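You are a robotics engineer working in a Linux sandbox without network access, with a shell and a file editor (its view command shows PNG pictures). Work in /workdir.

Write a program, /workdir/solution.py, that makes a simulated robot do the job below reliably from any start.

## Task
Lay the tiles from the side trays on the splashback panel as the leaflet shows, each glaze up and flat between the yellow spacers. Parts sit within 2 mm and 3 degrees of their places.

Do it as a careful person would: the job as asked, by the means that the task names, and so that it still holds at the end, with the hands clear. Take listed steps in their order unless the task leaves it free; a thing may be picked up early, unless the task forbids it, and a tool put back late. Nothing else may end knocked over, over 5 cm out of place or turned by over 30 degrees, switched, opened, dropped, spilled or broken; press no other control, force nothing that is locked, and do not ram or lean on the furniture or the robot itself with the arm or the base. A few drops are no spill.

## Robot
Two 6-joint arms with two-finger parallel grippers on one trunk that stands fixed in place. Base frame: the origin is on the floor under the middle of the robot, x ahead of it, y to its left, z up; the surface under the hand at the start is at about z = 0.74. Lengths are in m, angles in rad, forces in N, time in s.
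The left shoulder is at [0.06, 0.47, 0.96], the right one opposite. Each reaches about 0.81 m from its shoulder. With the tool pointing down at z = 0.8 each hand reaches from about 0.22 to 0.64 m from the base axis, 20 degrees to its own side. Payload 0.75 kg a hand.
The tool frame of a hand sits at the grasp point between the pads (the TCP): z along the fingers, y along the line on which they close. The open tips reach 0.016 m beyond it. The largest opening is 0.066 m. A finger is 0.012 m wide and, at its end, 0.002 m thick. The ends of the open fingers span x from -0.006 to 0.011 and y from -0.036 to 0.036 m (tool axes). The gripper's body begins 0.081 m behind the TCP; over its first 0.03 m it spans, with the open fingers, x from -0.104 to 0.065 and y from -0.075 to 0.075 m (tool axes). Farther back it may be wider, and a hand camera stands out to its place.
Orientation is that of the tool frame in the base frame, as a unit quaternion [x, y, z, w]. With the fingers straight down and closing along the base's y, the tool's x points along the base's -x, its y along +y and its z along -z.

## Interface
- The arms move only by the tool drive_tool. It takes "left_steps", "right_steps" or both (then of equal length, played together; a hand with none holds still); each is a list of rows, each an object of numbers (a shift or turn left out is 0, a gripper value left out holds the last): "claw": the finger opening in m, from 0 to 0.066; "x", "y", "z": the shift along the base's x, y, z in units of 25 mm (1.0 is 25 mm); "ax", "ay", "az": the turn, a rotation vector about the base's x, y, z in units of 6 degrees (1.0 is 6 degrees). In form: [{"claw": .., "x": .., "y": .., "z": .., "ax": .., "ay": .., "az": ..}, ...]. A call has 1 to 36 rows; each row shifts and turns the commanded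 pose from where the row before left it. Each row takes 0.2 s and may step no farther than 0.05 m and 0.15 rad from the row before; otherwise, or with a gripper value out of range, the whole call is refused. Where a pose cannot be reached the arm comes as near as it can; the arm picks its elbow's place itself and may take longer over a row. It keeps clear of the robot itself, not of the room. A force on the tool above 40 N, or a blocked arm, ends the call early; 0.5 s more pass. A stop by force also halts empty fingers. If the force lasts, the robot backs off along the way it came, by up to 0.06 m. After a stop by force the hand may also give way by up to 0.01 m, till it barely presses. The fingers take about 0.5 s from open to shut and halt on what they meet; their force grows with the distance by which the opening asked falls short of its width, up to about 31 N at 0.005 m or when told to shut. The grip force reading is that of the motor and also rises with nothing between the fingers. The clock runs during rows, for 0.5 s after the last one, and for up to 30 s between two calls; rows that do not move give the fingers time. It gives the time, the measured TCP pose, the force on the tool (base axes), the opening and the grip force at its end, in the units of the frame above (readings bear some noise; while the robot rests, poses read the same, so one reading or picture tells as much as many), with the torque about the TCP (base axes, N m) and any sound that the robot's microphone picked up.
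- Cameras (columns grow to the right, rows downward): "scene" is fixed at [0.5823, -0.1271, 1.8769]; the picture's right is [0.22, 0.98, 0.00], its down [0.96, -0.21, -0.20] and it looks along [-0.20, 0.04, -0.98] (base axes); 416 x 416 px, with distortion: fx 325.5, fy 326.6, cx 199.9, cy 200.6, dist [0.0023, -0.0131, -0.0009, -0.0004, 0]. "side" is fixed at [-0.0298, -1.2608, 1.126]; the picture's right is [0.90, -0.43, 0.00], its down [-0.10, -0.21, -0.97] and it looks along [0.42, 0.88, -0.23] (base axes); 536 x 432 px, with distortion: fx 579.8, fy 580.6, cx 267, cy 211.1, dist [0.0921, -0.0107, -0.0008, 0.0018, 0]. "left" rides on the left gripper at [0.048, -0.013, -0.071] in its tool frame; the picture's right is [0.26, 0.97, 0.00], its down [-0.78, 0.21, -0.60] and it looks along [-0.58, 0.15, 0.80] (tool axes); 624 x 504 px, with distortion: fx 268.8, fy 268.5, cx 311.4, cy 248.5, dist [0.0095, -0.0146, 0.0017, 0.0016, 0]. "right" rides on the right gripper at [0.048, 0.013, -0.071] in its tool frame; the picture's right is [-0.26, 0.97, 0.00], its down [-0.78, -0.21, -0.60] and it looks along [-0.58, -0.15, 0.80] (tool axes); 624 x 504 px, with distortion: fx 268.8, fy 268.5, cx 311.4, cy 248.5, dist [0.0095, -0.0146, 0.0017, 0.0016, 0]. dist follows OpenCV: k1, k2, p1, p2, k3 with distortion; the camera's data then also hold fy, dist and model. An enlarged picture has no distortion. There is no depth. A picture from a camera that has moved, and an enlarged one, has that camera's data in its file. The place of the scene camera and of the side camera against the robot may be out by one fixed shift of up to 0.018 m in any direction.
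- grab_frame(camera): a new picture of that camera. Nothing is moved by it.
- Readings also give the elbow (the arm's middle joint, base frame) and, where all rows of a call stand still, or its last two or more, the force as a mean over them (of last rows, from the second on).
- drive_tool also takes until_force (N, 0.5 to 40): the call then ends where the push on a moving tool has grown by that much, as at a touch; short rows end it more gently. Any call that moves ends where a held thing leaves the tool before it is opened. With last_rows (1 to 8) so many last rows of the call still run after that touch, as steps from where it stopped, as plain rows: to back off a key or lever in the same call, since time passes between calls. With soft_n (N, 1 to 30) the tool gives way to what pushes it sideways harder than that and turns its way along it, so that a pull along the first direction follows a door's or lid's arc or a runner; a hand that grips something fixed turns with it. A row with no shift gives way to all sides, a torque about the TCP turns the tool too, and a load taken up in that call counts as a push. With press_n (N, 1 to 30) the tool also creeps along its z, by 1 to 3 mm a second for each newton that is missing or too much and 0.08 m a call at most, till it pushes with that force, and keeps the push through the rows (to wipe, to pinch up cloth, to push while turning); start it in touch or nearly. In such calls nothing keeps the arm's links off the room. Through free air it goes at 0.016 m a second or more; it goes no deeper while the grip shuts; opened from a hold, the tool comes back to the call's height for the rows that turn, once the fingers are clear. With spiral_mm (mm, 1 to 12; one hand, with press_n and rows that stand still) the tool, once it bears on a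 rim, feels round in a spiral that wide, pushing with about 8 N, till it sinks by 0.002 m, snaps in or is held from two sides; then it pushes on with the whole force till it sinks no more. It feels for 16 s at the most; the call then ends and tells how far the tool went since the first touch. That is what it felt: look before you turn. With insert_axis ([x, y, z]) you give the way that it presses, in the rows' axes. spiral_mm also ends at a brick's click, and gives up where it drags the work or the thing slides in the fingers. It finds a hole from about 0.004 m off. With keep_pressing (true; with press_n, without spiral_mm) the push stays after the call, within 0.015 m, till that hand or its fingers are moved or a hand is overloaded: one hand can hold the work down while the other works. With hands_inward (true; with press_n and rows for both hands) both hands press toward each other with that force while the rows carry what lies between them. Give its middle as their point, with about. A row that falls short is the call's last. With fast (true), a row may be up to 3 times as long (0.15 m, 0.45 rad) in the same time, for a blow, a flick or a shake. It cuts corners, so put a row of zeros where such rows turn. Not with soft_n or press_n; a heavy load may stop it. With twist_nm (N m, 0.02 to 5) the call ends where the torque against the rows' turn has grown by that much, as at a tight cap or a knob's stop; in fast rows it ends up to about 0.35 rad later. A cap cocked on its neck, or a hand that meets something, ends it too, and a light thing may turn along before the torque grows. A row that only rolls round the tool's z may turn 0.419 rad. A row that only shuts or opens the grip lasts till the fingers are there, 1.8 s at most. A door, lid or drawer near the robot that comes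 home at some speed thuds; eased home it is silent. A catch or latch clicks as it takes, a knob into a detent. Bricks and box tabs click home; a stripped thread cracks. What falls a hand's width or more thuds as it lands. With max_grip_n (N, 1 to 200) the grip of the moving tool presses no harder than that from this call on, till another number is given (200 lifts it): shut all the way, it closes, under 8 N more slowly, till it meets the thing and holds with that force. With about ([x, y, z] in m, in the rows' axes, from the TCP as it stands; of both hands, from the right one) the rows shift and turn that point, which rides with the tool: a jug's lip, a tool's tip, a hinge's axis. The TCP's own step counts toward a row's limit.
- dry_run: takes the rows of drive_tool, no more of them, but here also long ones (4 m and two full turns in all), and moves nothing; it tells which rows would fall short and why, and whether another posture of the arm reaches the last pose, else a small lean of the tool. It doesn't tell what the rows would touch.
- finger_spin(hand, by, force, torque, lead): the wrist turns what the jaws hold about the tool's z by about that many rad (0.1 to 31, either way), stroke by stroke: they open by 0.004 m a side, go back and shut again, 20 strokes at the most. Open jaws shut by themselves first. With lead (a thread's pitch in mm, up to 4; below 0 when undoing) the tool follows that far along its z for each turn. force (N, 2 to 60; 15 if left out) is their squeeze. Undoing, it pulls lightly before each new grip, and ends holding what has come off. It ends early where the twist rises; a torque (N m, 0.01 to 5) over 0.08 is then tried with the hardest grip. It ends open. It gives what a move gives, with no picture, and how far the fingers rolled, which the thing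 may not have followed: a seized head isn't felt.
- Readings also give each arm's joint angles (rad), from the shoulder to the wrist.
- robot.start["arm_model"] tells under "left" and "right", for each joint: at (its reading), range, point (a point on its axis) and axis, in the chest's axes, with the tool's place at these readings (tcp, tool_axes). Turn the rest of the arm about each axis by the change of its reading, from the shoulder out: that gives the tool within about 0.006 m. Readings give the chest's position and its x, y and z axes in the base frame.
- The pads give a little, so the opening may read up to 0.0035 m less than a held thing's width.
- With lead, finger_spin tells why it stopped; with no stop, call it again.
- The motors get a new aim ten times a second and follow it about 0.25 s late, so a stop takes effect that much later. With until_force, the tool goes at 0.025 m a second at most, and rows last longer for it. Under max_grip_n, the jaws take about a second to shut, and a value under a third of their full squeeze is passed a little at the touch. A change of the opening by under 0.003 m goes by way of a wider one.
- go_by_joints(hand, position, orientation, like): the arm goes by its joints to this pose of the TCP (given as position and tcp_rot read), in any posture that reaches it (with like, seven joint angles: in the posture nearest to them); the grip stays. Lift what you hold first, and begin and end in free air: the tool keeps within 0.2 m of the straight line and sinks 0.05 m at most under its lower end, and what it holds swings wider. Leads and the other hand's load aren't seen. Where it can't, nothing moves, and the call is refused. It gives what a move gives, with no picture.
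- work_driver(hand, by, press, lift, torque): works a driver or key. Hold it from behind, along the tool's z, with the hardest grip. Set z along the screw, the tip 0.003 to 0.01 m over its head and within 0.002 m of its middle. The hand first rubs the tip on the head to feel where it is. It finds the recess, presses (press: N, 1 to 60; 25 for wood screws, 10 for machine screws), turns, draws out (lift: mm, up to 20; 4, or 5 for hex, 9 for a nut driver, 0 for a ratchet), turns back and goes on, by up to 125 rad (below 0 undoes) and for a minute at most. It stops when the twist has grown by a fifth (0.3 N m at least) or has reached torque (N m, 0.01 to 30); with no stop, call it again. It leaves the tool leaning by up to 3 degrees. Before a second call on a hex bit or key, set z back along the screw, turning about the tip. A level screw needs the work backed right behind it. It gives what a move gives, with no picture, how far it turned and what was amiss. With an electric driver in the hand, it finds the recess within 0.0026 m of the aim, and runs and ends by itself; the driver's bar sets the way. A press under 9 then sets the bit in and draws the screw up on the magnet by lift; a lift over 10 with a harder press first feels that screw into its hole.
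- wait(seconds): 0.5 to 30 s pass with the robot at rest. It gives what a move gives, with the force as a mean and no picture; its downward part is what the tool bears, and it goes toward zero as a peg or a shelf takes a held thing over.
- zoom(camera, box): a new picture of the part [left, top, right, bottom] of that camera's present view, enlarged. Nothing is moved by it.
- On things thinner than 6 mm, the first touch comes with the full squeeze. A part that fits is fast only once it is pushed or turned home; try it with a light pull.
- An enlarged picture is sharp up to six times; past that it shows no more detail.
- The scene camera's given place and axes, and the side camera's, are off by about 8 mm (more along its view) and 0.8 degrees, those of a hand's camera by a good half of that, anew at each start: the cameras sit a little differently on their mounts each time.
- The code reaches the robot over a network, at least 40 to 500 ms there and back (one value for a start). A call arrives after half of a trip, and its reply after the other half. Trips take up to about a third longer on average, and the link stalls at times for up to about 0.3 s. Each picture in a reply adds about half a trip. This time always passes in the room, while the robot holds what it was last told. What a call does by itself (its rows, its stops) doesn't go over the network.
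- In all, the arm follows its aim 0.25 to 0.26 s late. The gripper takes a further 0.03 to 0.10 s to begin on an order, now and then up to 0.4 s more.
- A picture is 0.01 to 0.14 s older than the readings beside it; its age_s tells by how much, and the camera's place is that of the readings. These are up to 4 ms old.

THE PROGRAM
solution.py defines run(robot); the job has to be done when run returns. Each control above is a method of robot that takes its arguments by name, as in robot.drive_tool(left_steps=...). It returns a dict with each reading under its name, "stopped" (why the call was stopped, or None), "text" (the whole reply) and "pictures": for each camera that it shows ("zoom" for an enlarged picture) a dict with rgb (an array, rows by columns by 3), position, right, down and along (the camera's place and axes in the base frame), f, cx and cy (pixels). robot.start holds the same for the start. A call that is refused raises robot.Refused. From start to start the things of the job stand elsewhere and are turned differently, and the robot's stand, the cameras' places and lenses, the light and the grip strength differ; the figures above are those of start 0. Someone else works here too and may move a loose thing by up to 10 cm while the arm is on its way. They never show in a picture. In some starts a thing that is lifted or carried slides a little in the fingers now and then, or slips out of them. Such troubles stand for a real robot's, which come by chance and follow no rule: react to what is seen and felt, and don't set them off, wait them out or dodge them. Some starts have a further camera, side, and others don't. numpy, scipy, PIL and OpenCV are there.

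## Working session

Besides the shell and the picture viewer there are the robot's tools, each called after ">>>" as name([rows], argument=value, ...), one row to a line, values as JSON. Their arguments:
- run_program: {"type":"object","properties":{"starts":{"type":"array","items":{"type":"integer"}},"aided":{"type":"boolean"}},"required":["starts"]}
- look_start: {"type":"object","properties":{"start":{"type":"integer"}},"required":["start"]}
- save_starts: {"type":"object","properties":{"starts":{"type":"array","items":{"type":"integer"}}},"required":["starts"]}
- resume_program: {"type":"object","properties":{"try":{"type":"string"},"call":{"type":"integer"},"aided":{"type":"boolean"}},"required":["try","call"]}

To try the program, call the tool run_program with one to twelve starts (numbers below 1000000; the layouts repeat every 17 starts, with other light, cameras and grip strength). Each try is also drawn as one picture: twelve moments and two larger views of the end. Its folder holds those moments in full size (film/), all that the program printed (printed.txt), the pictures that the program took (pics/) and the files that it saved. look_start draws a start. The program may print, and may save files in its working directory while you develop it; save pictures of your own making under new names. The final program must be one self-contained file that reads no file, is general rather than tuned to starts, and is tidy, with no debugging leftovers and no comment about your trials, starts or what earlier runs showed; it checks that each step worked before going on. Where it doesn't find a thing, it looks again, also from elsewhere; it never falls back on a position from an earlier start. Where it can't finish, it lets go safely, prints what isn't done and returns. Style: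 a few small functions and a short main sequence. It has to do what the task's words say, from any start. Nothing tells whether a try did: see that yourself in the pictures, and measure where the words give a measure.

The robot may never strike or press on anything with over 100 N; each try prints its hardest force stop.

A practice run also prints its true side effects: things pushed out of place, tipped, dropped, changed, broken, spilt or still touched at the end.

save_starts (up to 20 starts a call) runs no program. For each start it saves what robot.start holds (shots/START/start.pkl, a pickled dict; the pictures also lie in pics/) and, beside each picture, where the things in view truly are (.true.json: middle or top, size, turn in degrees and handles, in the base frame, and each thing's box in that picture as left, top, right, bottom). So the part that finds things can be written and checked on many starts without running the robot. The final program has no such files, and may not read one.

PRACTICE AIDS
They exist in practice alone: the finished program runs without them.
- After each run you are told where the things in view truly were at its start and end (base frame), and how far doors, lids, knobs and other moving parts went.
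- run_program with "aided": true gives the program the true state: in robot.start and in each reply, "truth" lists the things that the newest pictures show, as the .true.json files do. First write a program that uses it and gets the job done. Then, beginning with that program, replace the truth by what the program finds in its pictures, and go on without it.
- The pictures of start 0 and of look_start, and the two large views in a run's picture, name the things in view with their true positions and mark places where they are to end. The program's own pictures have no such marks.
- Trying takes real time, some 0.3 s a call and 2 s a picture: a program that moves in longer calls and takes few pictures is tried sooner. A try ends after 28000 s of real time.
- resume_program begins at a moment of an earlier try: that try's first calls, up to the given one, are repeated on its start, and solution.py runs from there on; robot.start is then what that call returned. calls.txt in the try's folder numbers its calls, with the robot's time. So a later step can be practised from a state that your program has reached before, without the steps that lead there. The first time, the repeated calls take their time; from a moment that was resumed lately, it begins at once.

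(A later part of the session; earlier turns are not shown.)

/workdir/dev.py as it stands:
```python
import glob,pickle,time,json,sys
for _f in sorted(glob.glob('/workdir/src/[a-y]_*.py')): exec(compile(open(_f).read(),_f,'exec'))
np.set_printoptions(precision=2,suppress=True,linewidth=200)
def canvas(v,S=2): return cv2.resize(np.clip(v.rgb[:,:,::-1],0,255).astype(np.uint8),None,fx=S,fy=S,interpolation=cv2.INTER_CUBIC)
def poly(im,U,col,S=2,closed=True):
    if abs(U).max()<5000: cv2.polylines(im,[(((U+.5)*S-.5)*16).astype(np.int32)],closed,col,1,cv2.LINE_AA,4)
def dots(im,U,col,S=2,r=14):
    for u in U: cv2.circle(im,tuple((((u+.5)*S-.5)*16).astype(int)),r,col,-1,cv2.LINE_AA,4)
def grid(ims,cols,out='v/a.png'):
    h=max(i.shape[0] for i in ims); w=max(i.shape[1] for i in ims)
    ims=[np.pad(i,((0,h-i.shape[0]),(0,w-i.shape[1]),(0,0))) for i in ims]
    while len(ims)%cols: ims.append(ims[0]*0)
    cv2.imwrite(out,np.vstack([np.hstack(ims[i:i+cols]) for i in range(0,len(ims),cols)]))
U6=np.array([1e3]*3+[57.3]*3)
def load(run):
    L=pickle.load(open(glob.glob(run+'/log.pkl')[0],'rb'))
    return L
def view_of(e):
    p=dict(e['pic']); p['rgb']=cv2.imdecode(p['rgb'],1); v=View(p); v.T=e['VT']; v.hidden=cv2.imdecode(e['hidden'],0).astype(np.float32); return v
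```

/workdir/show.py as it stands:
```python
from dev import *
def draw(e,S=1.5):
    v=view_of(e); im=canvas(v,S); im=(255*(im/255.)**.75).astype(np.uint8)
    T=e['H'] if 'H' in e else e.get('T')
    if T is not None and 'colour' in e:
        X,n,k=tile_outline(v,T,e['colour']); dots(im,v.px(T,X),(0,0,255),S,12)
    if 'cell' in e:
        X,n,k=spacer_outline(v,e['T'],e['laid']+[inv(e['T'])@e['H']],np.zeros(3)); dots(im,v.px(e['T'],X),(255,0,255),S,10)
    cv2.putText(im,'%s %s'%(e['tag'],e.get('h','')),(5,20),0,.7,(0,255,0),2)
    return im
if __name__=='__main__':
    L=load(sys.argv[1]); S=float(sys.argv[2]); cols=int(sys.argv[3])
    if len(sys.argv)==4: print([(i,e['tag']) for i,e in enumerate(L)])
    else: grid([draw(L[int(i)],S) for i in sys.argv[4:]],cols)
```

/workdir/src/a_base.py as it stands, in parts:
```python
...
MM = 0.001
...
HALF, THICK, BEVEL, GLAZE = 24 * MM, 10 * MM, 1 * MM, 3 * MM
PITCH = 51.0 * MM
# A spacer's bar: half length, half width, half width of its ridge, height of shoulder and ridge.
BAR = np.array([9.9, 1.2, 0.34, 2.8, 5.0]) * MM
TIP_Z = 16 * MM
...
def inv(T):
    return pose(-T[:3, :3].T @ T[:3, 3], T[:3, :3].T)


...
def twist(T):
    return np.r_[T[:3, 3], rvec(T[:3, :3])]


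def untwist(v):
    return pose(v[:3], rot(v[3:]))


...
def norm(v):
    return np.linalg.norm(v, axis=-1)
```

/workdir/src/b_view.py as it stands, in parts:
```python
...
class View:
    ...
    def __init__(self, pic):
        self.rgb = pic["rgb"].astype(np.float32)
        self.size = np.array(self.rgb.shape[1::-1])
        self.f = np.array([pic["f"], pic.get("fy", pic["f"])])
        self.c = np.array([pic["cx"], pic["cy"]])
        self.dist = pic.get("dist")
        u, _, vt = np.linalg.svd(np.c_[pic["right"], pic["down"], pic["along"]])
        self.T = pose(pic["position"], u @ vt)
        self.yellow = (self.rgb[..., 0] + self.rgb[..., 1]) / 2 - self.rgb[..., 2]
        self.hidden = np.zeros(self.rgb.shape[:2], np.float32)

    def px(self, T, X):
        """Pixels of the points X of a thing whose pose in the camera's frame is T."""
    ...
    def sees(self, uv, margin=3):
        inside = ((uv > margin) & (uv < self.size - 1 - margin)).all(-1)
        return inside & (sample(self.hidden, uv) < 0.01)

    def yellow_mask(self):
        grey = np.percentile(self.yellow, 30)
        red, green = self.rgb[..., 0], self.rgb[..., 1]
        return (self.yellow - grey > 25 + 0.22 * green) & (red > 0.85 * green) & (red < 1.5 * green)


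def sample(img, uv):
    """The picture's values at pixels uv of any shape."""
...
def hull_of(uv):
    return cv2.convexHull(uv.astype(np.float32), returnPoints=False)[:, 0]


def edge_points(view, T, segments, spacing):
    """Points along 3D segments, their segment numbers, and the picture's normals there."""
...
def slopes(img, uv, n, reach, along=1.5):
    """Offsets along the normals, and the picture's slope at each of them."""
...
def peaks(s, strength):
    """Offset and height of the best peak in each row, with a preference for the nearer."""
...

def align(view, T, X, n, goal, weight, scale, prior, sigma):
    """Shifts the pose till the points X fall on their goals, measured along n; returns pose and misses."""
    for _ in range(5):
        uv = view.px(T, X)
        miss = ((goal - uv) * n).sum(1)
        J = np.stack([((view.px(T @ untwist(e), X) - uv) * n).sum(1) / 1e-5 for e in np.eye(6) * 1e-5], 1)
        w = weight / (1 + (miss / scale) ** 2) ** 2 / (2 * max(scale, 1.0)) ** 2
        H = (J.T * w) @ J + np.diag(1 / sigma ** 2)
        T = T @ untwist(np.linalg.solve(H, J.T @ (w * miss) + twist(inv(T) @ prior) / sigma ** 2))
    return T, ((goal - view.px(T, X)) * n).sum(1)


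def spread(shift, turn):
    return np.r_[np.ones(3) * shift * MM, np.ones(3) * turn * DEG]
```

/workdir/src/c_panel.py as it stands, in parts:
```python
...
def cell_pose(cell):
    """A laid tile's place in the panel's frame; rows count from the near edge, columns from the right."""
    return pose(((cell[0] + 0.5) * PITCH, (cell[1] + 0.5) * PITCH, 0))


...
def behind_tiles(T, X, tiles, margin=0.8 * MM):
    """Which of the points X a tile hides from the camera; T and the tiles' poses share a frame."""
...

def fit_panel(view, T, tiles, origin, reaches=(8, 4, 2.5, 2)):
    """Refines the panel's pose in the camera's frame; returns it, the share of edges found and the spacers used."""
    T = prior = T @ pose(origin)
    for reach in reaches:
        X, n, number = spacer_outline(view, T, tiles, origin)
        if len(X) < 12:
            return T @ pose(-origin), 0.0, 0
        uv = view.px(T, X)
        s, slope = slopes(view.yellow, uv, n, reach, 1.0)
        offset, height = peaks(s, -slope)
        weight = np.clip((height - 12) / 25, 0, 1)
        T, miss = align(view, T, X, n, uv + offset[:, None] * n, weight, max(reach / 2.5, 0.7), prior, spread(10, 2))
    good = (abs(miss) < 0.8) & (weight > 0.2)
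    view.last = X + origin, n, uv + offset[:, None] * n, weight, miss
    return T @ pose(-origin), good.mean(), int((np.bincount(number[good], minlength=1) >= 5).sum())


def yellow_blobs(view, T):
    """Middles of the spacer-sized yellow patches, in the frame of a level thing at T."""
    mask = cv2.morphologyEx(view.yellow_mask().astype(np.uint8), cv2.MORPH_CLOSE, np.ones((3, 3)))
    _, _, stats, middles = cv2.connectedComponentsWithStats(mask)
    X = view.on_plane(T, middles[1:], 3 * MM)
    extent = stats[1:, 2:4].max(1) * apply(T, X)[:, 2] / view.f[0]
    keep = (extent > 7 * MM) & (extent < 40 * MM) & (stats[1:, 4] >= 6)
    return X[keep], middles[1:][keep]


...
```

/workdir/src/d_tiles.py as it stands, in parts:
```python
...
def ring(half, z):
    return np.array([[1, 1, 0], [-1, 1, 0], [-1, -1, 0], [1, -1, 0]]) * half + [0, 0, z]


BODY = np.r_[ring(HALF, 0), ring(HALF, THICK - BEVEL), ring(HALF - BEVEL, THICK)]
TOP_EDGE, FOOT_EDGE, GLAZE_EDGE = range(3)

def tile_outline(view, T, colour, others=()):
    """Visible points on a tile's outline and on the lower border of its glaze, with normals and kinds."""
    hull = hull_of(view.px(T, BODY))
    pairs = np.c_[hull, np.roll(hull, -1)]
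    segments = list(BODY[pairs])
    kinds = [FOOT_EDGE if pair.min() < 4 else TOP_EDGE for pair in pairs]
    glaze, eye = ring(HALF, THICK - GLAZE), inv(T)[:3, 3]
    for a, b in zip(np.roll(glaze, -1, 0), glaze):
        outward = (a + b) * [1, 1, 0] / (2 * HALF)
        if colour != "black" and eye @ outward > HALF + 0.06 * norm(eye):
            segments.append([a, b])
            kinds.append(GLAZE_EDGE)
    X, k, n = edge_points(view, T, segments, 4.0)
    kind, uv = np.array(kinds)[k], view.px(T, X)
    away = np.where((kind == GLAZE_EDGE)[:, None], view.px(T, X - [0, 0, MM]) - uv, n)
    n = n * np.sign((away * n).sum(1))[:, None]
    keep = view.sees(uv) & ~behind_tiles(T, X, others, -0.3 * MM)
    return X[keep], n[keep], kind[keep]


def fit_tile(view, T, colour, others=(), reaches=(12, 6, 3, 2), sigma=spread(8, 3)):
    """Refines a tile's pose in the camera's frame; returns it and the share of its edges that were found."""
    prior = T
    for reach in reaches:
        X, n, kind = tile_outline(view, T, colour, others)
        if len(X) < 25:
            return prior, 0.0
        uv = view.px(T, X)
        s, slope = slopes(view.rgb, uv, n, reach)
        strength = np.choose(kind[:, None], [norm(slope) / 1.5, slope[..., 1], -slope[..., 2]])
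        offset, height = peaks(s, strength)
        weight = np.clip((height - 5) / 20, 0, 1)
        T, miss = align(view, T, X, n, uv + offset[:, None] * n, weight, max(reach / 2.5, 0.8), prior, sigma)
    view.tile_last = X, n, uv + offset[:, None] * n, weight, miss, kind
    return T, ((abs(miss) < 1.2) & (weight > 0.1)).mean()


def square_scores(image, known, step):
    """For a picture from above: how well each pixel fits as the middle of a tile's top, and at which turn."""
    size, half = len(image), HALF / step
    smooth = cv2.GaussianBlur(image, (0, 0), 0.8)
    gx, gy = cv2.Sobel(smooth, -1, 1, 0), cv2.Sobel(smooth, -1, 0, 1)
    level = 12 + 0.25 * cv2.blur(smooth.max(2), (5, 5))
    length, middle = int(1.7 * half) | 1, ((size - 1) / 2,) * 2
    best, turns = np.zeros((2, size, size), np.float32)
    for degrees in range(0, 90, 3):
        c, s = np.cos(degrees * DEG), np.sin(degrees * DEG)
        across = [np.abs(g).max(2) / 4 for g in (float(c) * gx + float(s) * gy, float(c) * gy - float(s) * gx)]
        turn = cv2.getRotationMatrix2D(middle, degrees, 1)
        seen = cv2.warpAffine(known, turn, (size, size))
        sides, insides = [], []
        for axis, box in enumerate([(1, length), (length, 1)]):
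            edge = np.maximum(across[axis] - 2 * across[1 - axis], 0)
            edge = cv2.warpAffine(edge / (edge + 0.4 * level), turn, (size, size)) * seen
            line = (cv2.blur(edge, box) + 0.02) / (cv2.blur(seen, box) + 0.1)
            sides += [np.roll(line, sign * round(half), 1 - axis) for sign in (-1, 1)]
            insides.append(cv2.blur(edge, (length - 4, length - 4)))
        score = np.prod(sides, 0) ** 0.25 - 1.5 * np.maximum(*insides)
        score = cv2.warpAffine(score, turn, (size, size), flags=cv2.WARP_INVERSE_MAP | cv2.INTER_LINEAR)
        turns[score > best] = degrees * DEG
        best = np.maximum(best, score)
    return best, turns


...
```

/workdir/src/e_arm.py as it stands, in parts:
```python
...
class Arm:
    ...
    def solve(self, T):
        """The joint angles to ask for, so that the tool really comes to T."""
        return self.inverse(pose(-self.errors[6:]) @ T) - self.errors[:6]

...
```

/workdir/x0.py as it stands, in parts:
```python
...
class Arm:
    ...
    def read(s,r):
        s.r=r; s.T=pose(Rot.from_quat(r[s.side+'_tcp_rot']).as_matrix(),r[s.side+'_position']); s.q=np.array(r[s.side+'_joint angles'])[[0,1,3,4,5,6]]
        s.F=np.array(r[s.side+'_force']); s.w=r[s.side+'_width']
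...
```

View /workdir/v/a.png

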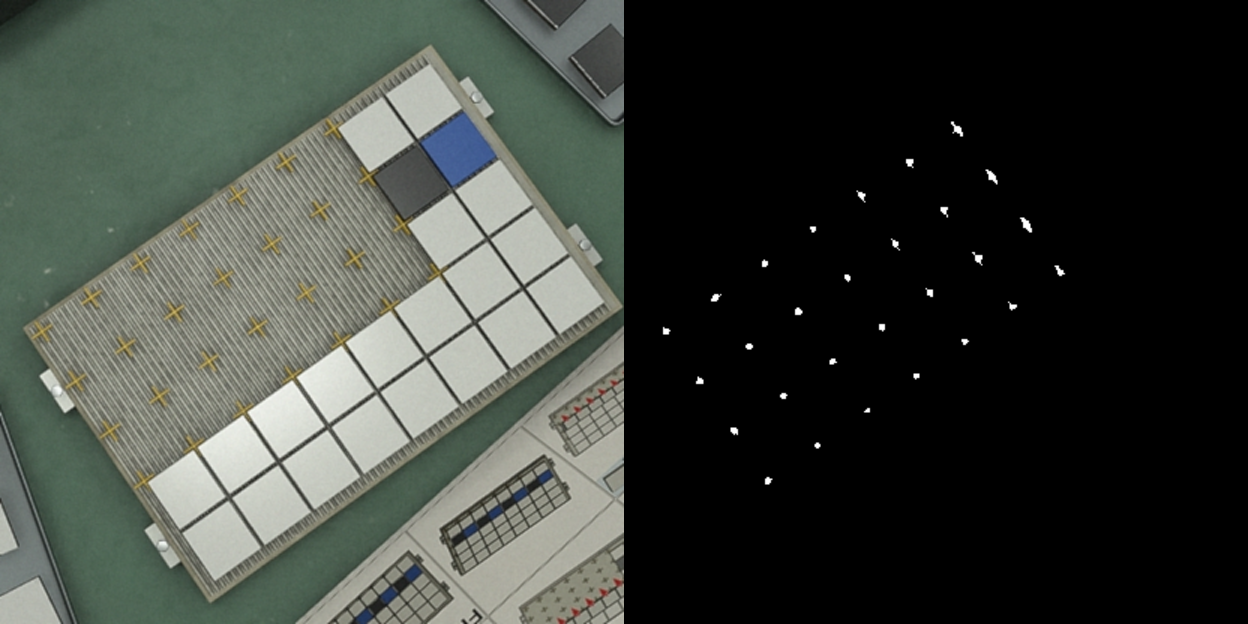

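```bash
cd /workdir && python3 - <<'EOF'
import re
def sub(f,a,b):
    s=open(f).read(); assert a in s,(f,a); open(f,'w').write(s.replace(a,b))
sub('src/a_base.py','PITCH = 51.0','PITCH = 51.5')
sub('src/a_base.py','[9.9, 1.2, 0.34, 2.8, 5.0]','[10, 1.22, 0.35, 2.8, 5.0]')
sub('src/c_panel.py','(extent > 7 * MM) & (extent < 40 * MM) & (stats[1:, 4] >= 6)','(extent > 2.5 * MM) & (extent < 40 * MM) & (stats[1:, 4] >= 4)')
sub('src/c_panel.py','reaches=(8, 4, 2.5, 2)','reaches=(18, 9, 4, 2.5, 2)')
sub('src/b_view.py','''        self.hidden = np''','''        self.tones = np.dstack([self.rgb.mean(2), 2.5 * (self.rgb[..., 0] - self.rgb[..., 2])])
        self.hidden = np''')
sub('src/b_view.py','''def align(view''','''def jacobian(view, T, X, n):
    """How the points X move along the picture's normals n as their thing shifts and turns."""
    uv = view.px(T, X)
    return np.stack([((view.px(T @ untwist(e), X) - uv) * n).sum(1) / 1e-5 for e in np.eye(6) * 1e-5], 1)


def align(view''')
sub('src/b_view.py','''        uv = view.px(T, X)
        miss = ((goal - uv) * n).sum(1)
        J = np.stack([((view.px(T @ untwist(e), X) - uv) * n).sum(1) / 1e-5 for e in np.eye(6) * 1e-5], 1)
''','''        miss, J = ((goal - view.px(T, X)) * n).sum(1), jacobian(view, T, X, n)
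''')
s=open('src/d_tiles.py').read()
i,j=s.index('def tile_outline'),s.index('def square_scores')
s=s[:i]+'''def tile_outline(view, T, others=()):
    """Visible points on a tile's outline and on the lower border of its glaze, with normals, kinds and edge numbers."""
    hull = hull_of(view.px(T, BODY))
    pairs = np.c_[hull, np.roll(hull, -1)]
    segments = np.where((pairs.min(1) < 4)[:, None, None], np.minimum(BODY, [1, 1, THICK - GLAZE])[pairs], BODY[pairs])
    kinds = [FOOT_EDGE if pair.min() < 4 else TOP_EDGE for pair in pairs]
    glaze, eye = ring(HALF, THICK - GLAZE), inv(T)[:3, 3]
    for a, b in zip(np.roll(glaze, -1, 0), glaze):
        if eye @ ((a + b) * [1, 1, 0]) / (2 * HALF) > HALF + 0.06 * norm(eye):
            segments = np.r_[segments, [[a, b]]]
            kinds.append(GLAZE_EDGE)
    X, k, n = edge_points(view, T, segments, 4.0)
    kind, uv = np.array(kinds)[k], view.px(T, X)
    away = np.where((kind == GLAZE_EDGE)[:, None], view.px(T, X - [0, 0, MM]) - uv, n)
    n = n * np.sign((away * n).sum(1))[:, None]
    keep = view.sees(uv) & ~behind_tiles(T, X, others, -0.3 * MM)
    keep &= (kind == TOP_EDGE) | (sample(view.spacer_mask, uv) == 0)
    return X[keep], n[keep], kind[keep], k[keep]


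def tile_edges(view, T, others, reach):
    """Outline points, normals, offsets along them and how much each offset looks like that edge (0 to 1)."""
    X, n, kind, edge = tile_outline(view, T, others)
    if len(X) < 25:
        return None
    s, slope = slopes(view.tones, view.px(T, X), n, reach)
    order = np.arange(len(X))
    near = (edge[:, None] == edge) & (abs(order[:, None] - order) <= 3)
    slope = np.tensordot(near / near.sum(1, keepdims=True), slope, 1)
    strength = np.maximum(np.choose(kind[:, None], [norm(slope), -slope[..., 1], slope[..., 1]]), 0)
    return X, n, s, strength ** 1.5 / (strength ** 1.5 + 14 ** 1.5)


def search_tile(view, T, others, sigma, reach):
    """The pose near T on which most edges agree, out of many that are each drawn through a few of them."""
    edges = tile_edges(view, T, others, reach)
    if edges is None:
        return T
    X, n, s, strength = edges
    J, dice = jacobian(view, T, X, n) * sigma, np.random.default_rng(0)
    top = (strength >= np.roll(strength, 1, 1)) & (strength > np.roll(strength, -1, 1))
    odds = np.cumsum(top * strength ** 3 + 1e-9, 1)
    rows = dice.integers(len(X), size=(1500, 9))
    offsets = s[(odds[rows] < dice.random(rows.shape + (1,)) * odds[rows, -1:]).sum(2)]
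    Jt = J[rows].transpose(0, 2, 1)
    moves = np.r_[np.linalg.solve(Jt @ J[rows] + np.eye(6), Jt @ offsets[..., None])[..., 0], np.zeros((1, 6))]
    columns = np.clip(np.rint((moves @ J.T - s[0]) * 2).astype(int), 0, len(s) - 1)
    wide = cv2.dilate(strength, np.ones((1, 3)))
    score = wide[np.arange(len(X)), columns].mean(1) - 0.012 * (moves ** 2).sum(1)
    return T @ untwist(moves[score.argmax()] * sigma)


def fit_tile(view, T, others=(), sigma=spread(3, 2), reach=28):
    """Refines a tile's pose in the camera's frame; returns it and the share of its edges that were found."""
    prior, T = T, search_tile(view, T, others, sigma, reach)
    for reach in (4, 2.5, 2):
        edges = tile_edges(view, T, others, reach)
        if edges is None:
            return prior, 0.0
        X, n, s, strength = edges
        offset, weight = peaks(s, strength)
        goal = view.px(T, X) + offset[:, None] * n
        T, miss = align(view, T, X, n, goal, weight ** 2, reach / 2.5, prior, sigma)
    view.tile_last = X, n, goal, weight, miss
    return T, ((abs(miss) < 1.2) & (weight > 0.25)).mean()


'''+s[j:]
open('src/d_tiles.py','w').write(s)
sub('src/b_view.py','''        self.hidden = np.zeros(self.rgb.shape[:2], np.float32)
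''','''        self.hidden = np.zeros(self.rgb.shape[:2], np.float32)
        self.spacer_mask = cv2.dilate(self.yellow_mask().astype(np.float32), np.ones((7, 7)))
''')
sub('show.py',"X,n,k=tile_outline(v,T,e['colour'])","X,n,k,_=tile_outline(v,T)")
EOF
cat > t_fit.py <<'EOF'
from dev import *
from show import draw
L=load('runs/007_start0'); ims=[]; rng=np.random.default_rng(0)
for i,e in enumerate(L[:32]):
    v=view_of(e); T0=e['H'] if 'H' in e else e['T']; t0=time.time()
    T,q=fit_tile(v,T0); T,q=fit_tile(v,T); dt=(time.time()-t0)/2
    D=[twist(inv(T)@fit_tile(v,T@untwist(rng.normal(size=6)*spread(1.3,1.5)))[0])*U6 for k in range(6)]
    s='%d %s %.2f %.2fs'%(i,e['tag'],q,dt)
    if 'cell' in e:
        C=cell_pose(e['cell']); o=C[:3,3]; P,pq,n=fit_panel(v,e['T'],[cell_pose(np.round(l[:2,3]/.051-.5)) for l in e['laid']]+[inv(e['T'])@T],o); e['T']=P; e['H']=T
        s+=' panel %.2f %d %s'%(pq,n,twist(inv(P@C)@T)*U6)
    else: e['T']=T
    print(s,'cam',inv(T)[:3,3]*1e3,'worst',abs(np.array(D)).max(0))
grid([draw(L[i],1.5) for i in (3,14,18,29)],2)
EOF
python3 t_fit.py
```

```text
0 spot 1.00 0.02s cam [-75.46  17.51 132.31] worst [0.39 0.19 0.63 1.32 0.74 0.42]
1 pick 1.00 0.02s cam [-61.87   5.98  89.1 ] worst [0.07 0.04 0.08 0.64 0.18 0.27]
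2 pick 1.00 0.02s cam [-63.28   6.69  77.02] worst [0.02 0.04 0.04 0.56 0.11 0.25]
3 pick 1.00 0.02s cam [-62.72   7.65  77.32] worst [0.05 0.05 0.07 0.38 0.08 0.16]
4 held 1.00 0.02s cam [-62.76   7.52  77.26] worst [0.51 0.28 0.6  1.73 0.67 0.84]
5 lay 0.86 0.02s panel 1.00 3 [ 1.71  2.43 34.37  0.09 -3.54 -0.33] cam [-58.72   5.68  76.35] worst [1.3  1.82 1.42 1.05 1.78 0.68]
6 lay 0.91 0.02s panel 0.98 3 [-1.04 -0.53 10.37  0.39 -1.31  0.18] cam [-62.35   8.93  77.01] worst [0.37 0.16 0.27 0.82 0.78 0.46]
7 lay 1.00 0.02s panel 0.98 2 [-2.07  1.07  9.29 -0.13  0.34  0.16] cam [-62.82   8.03  76.94] worst [0.11 0.03 0.11 0.4  0.44 0.15]
8 lay 0.99 0.02s panel 1.00 2 [-0.5  -0.86  4.63 -0.08 -0.74  0.18] cam [-62.6    8.03  77.14] worst [0.19 0.56 0.44 3.46 0.18 1.77]
9 laid 0.96 0.02s panel 1.00 5 [ 0.11 -0.15  0.53  0.12 -0.03 -0.05] cam [-65.     8.75  96.02] worst [0.11 0.02 0.14 0.38 0.22 0.13]
10 laid 0.94 0.02s panel 1.00 6 [ 0.24 -0.14  0.43 -0.03 -0.01 -0.15] cam [-64.65   8.36 126.57] worst [0.08 0.05 0.12 0.53 0.2  0.08]
11 spot 1.00 0.02s cam [-98.45   6.36 106.92] worst [0.59 0.07 0.5  0.98 0.79 0.58]
12 pick 1.00 0.02s cam [-84.14   7.9   69.71] worst [0.05 0.01 0.03 0.16 0.06 0.14]
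13 pick 0.99 0.02s cam [-83.67   7.21  58.02] worst [0.12 0.02 0.06 0.13 0.11 0.15]
14 held 0.91 0.02s cam [-84.37   5.15  59.79] worst [0.59 0.45 0.38 0.83 0.42 0.97]
15 lay 0.88 0.02s panel 0.98 6 [-2.63 -1.66 33.62  1.32  2.57  1.22] cam [-84.89   9.06  60.36] worst [1.6  0.73 1.04 1.02 0.88 1.35]
16 lay 0.57 0.02s panel 0.98 5 [-3.46 -0.94 12.43 -0.02  2.23 -0.41] cam [-85.64   5.4   62.46] worst [2.52 1.   1.65 1.76 1.28 1.86]
17 lay 0.83 0.02s panel 0.94 5 [-3.94 -1.05 13.03 -0.17  2.75  0.27] cam [-84.58   6.16  59.38] worst [1.23 0.62 0.79 2.15 0.66 2.36]
18 lay 0.62 0.02s panel 0.80 3 [-1.26 -0.7   2.48 -0.77 -0.39 -1.08] cam [-85.37   3.59  66.38] worst [0.86 0.2  0.59 0.18 0.48 0.17]
19 laid 0.68 0.02s panel 0.97 6 [-5.78 -1.42  5.88  0.34 -0.47  0.69] cam [-81.71   8.98  78.58] worst [0.78 0.11 0.72 0.77 0.74 1.1 ]
20 laid 0.65 0.02s panel 0.98 6 [-5.7  -1.38  7.95  1.22 -2.89  1.34] cam [-77.26  11.67 111.13] worst [2.81 1.13 3.31 1.15 2.55 1.07]
21 spot 0.96 0.02s cam [-103.03    2.51   87.49] worst [0.5  0.3  1.06 0.83 3.84 0.93]
22 pick 0.98 0.02s cam [-92.29   8.24  55.25] worst [0.08 0.01 0.04 0.22 0.04 0.13]
23 pick 0.96 0.02s cam [-93.08   5.67  46.43] worst [0.1  0.02 0.03 0.18 0.04 0.1 ]
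24 pick 1.00 0.02s cam [-93.14   7.34  47.16] worst [0.11 0.01 0.04 0.15 0.05 0.13]
25 held 0.96 0.02s cam [-93.25   6.55  47.33] worst [0.15 0.04 0.07 0.15 0.07 0.21]
26 lay 0.95 0.02s panel 0.81 4 [-2.48 -2.41 24.08  0.07  0.72 -0.31] cam [-93.52   7.05  47.71] worst [4.17 1.2  5.08 0.52 5.46 0.86]
27 lay 0.91 0.02s panel 0.82 4 [ 1.07 -0.01 13.12  0.06 -2.49 -0.31] cam [-91.74   7.26  48.66] worst [1.03 0.35 0.49 0.5  1.46 1.07]
28 lay 0.87 0.02s panel 0.77 3 [-2.94  0.8   8.46  0.05  0.5  -0.11] cam [-92.71   7.6   47.11] worst [0.24 0.28 0.1  0.52 0.11 0.97]
29 lay 0.84 0.02s panel 0.80 3 [-1.21 -1.18  5.12 -0.04 -0.39 -0.15] cam [-92.53   7.35  46.94] worst [2.21 1.24 0.96 2.17 1.65 1.77]
30 laid 0.99 0.02s panel 0.82 4 [-0.13 -0.19  0.17 -0.04  0.44  0.49] cam [-95.51   8.26  66.14] worst [0.12 0.36 0.81 1.   1.82 1.1 ]
31 laid 1.00 0.02s panel 0.77 4 [ 0.04 -0.11  0.24  0.04  0.15  0.65] cam [-95.87   8.76  97.92] worst [0.05 0.01 0.04 0.18 0.05 0.11]
```

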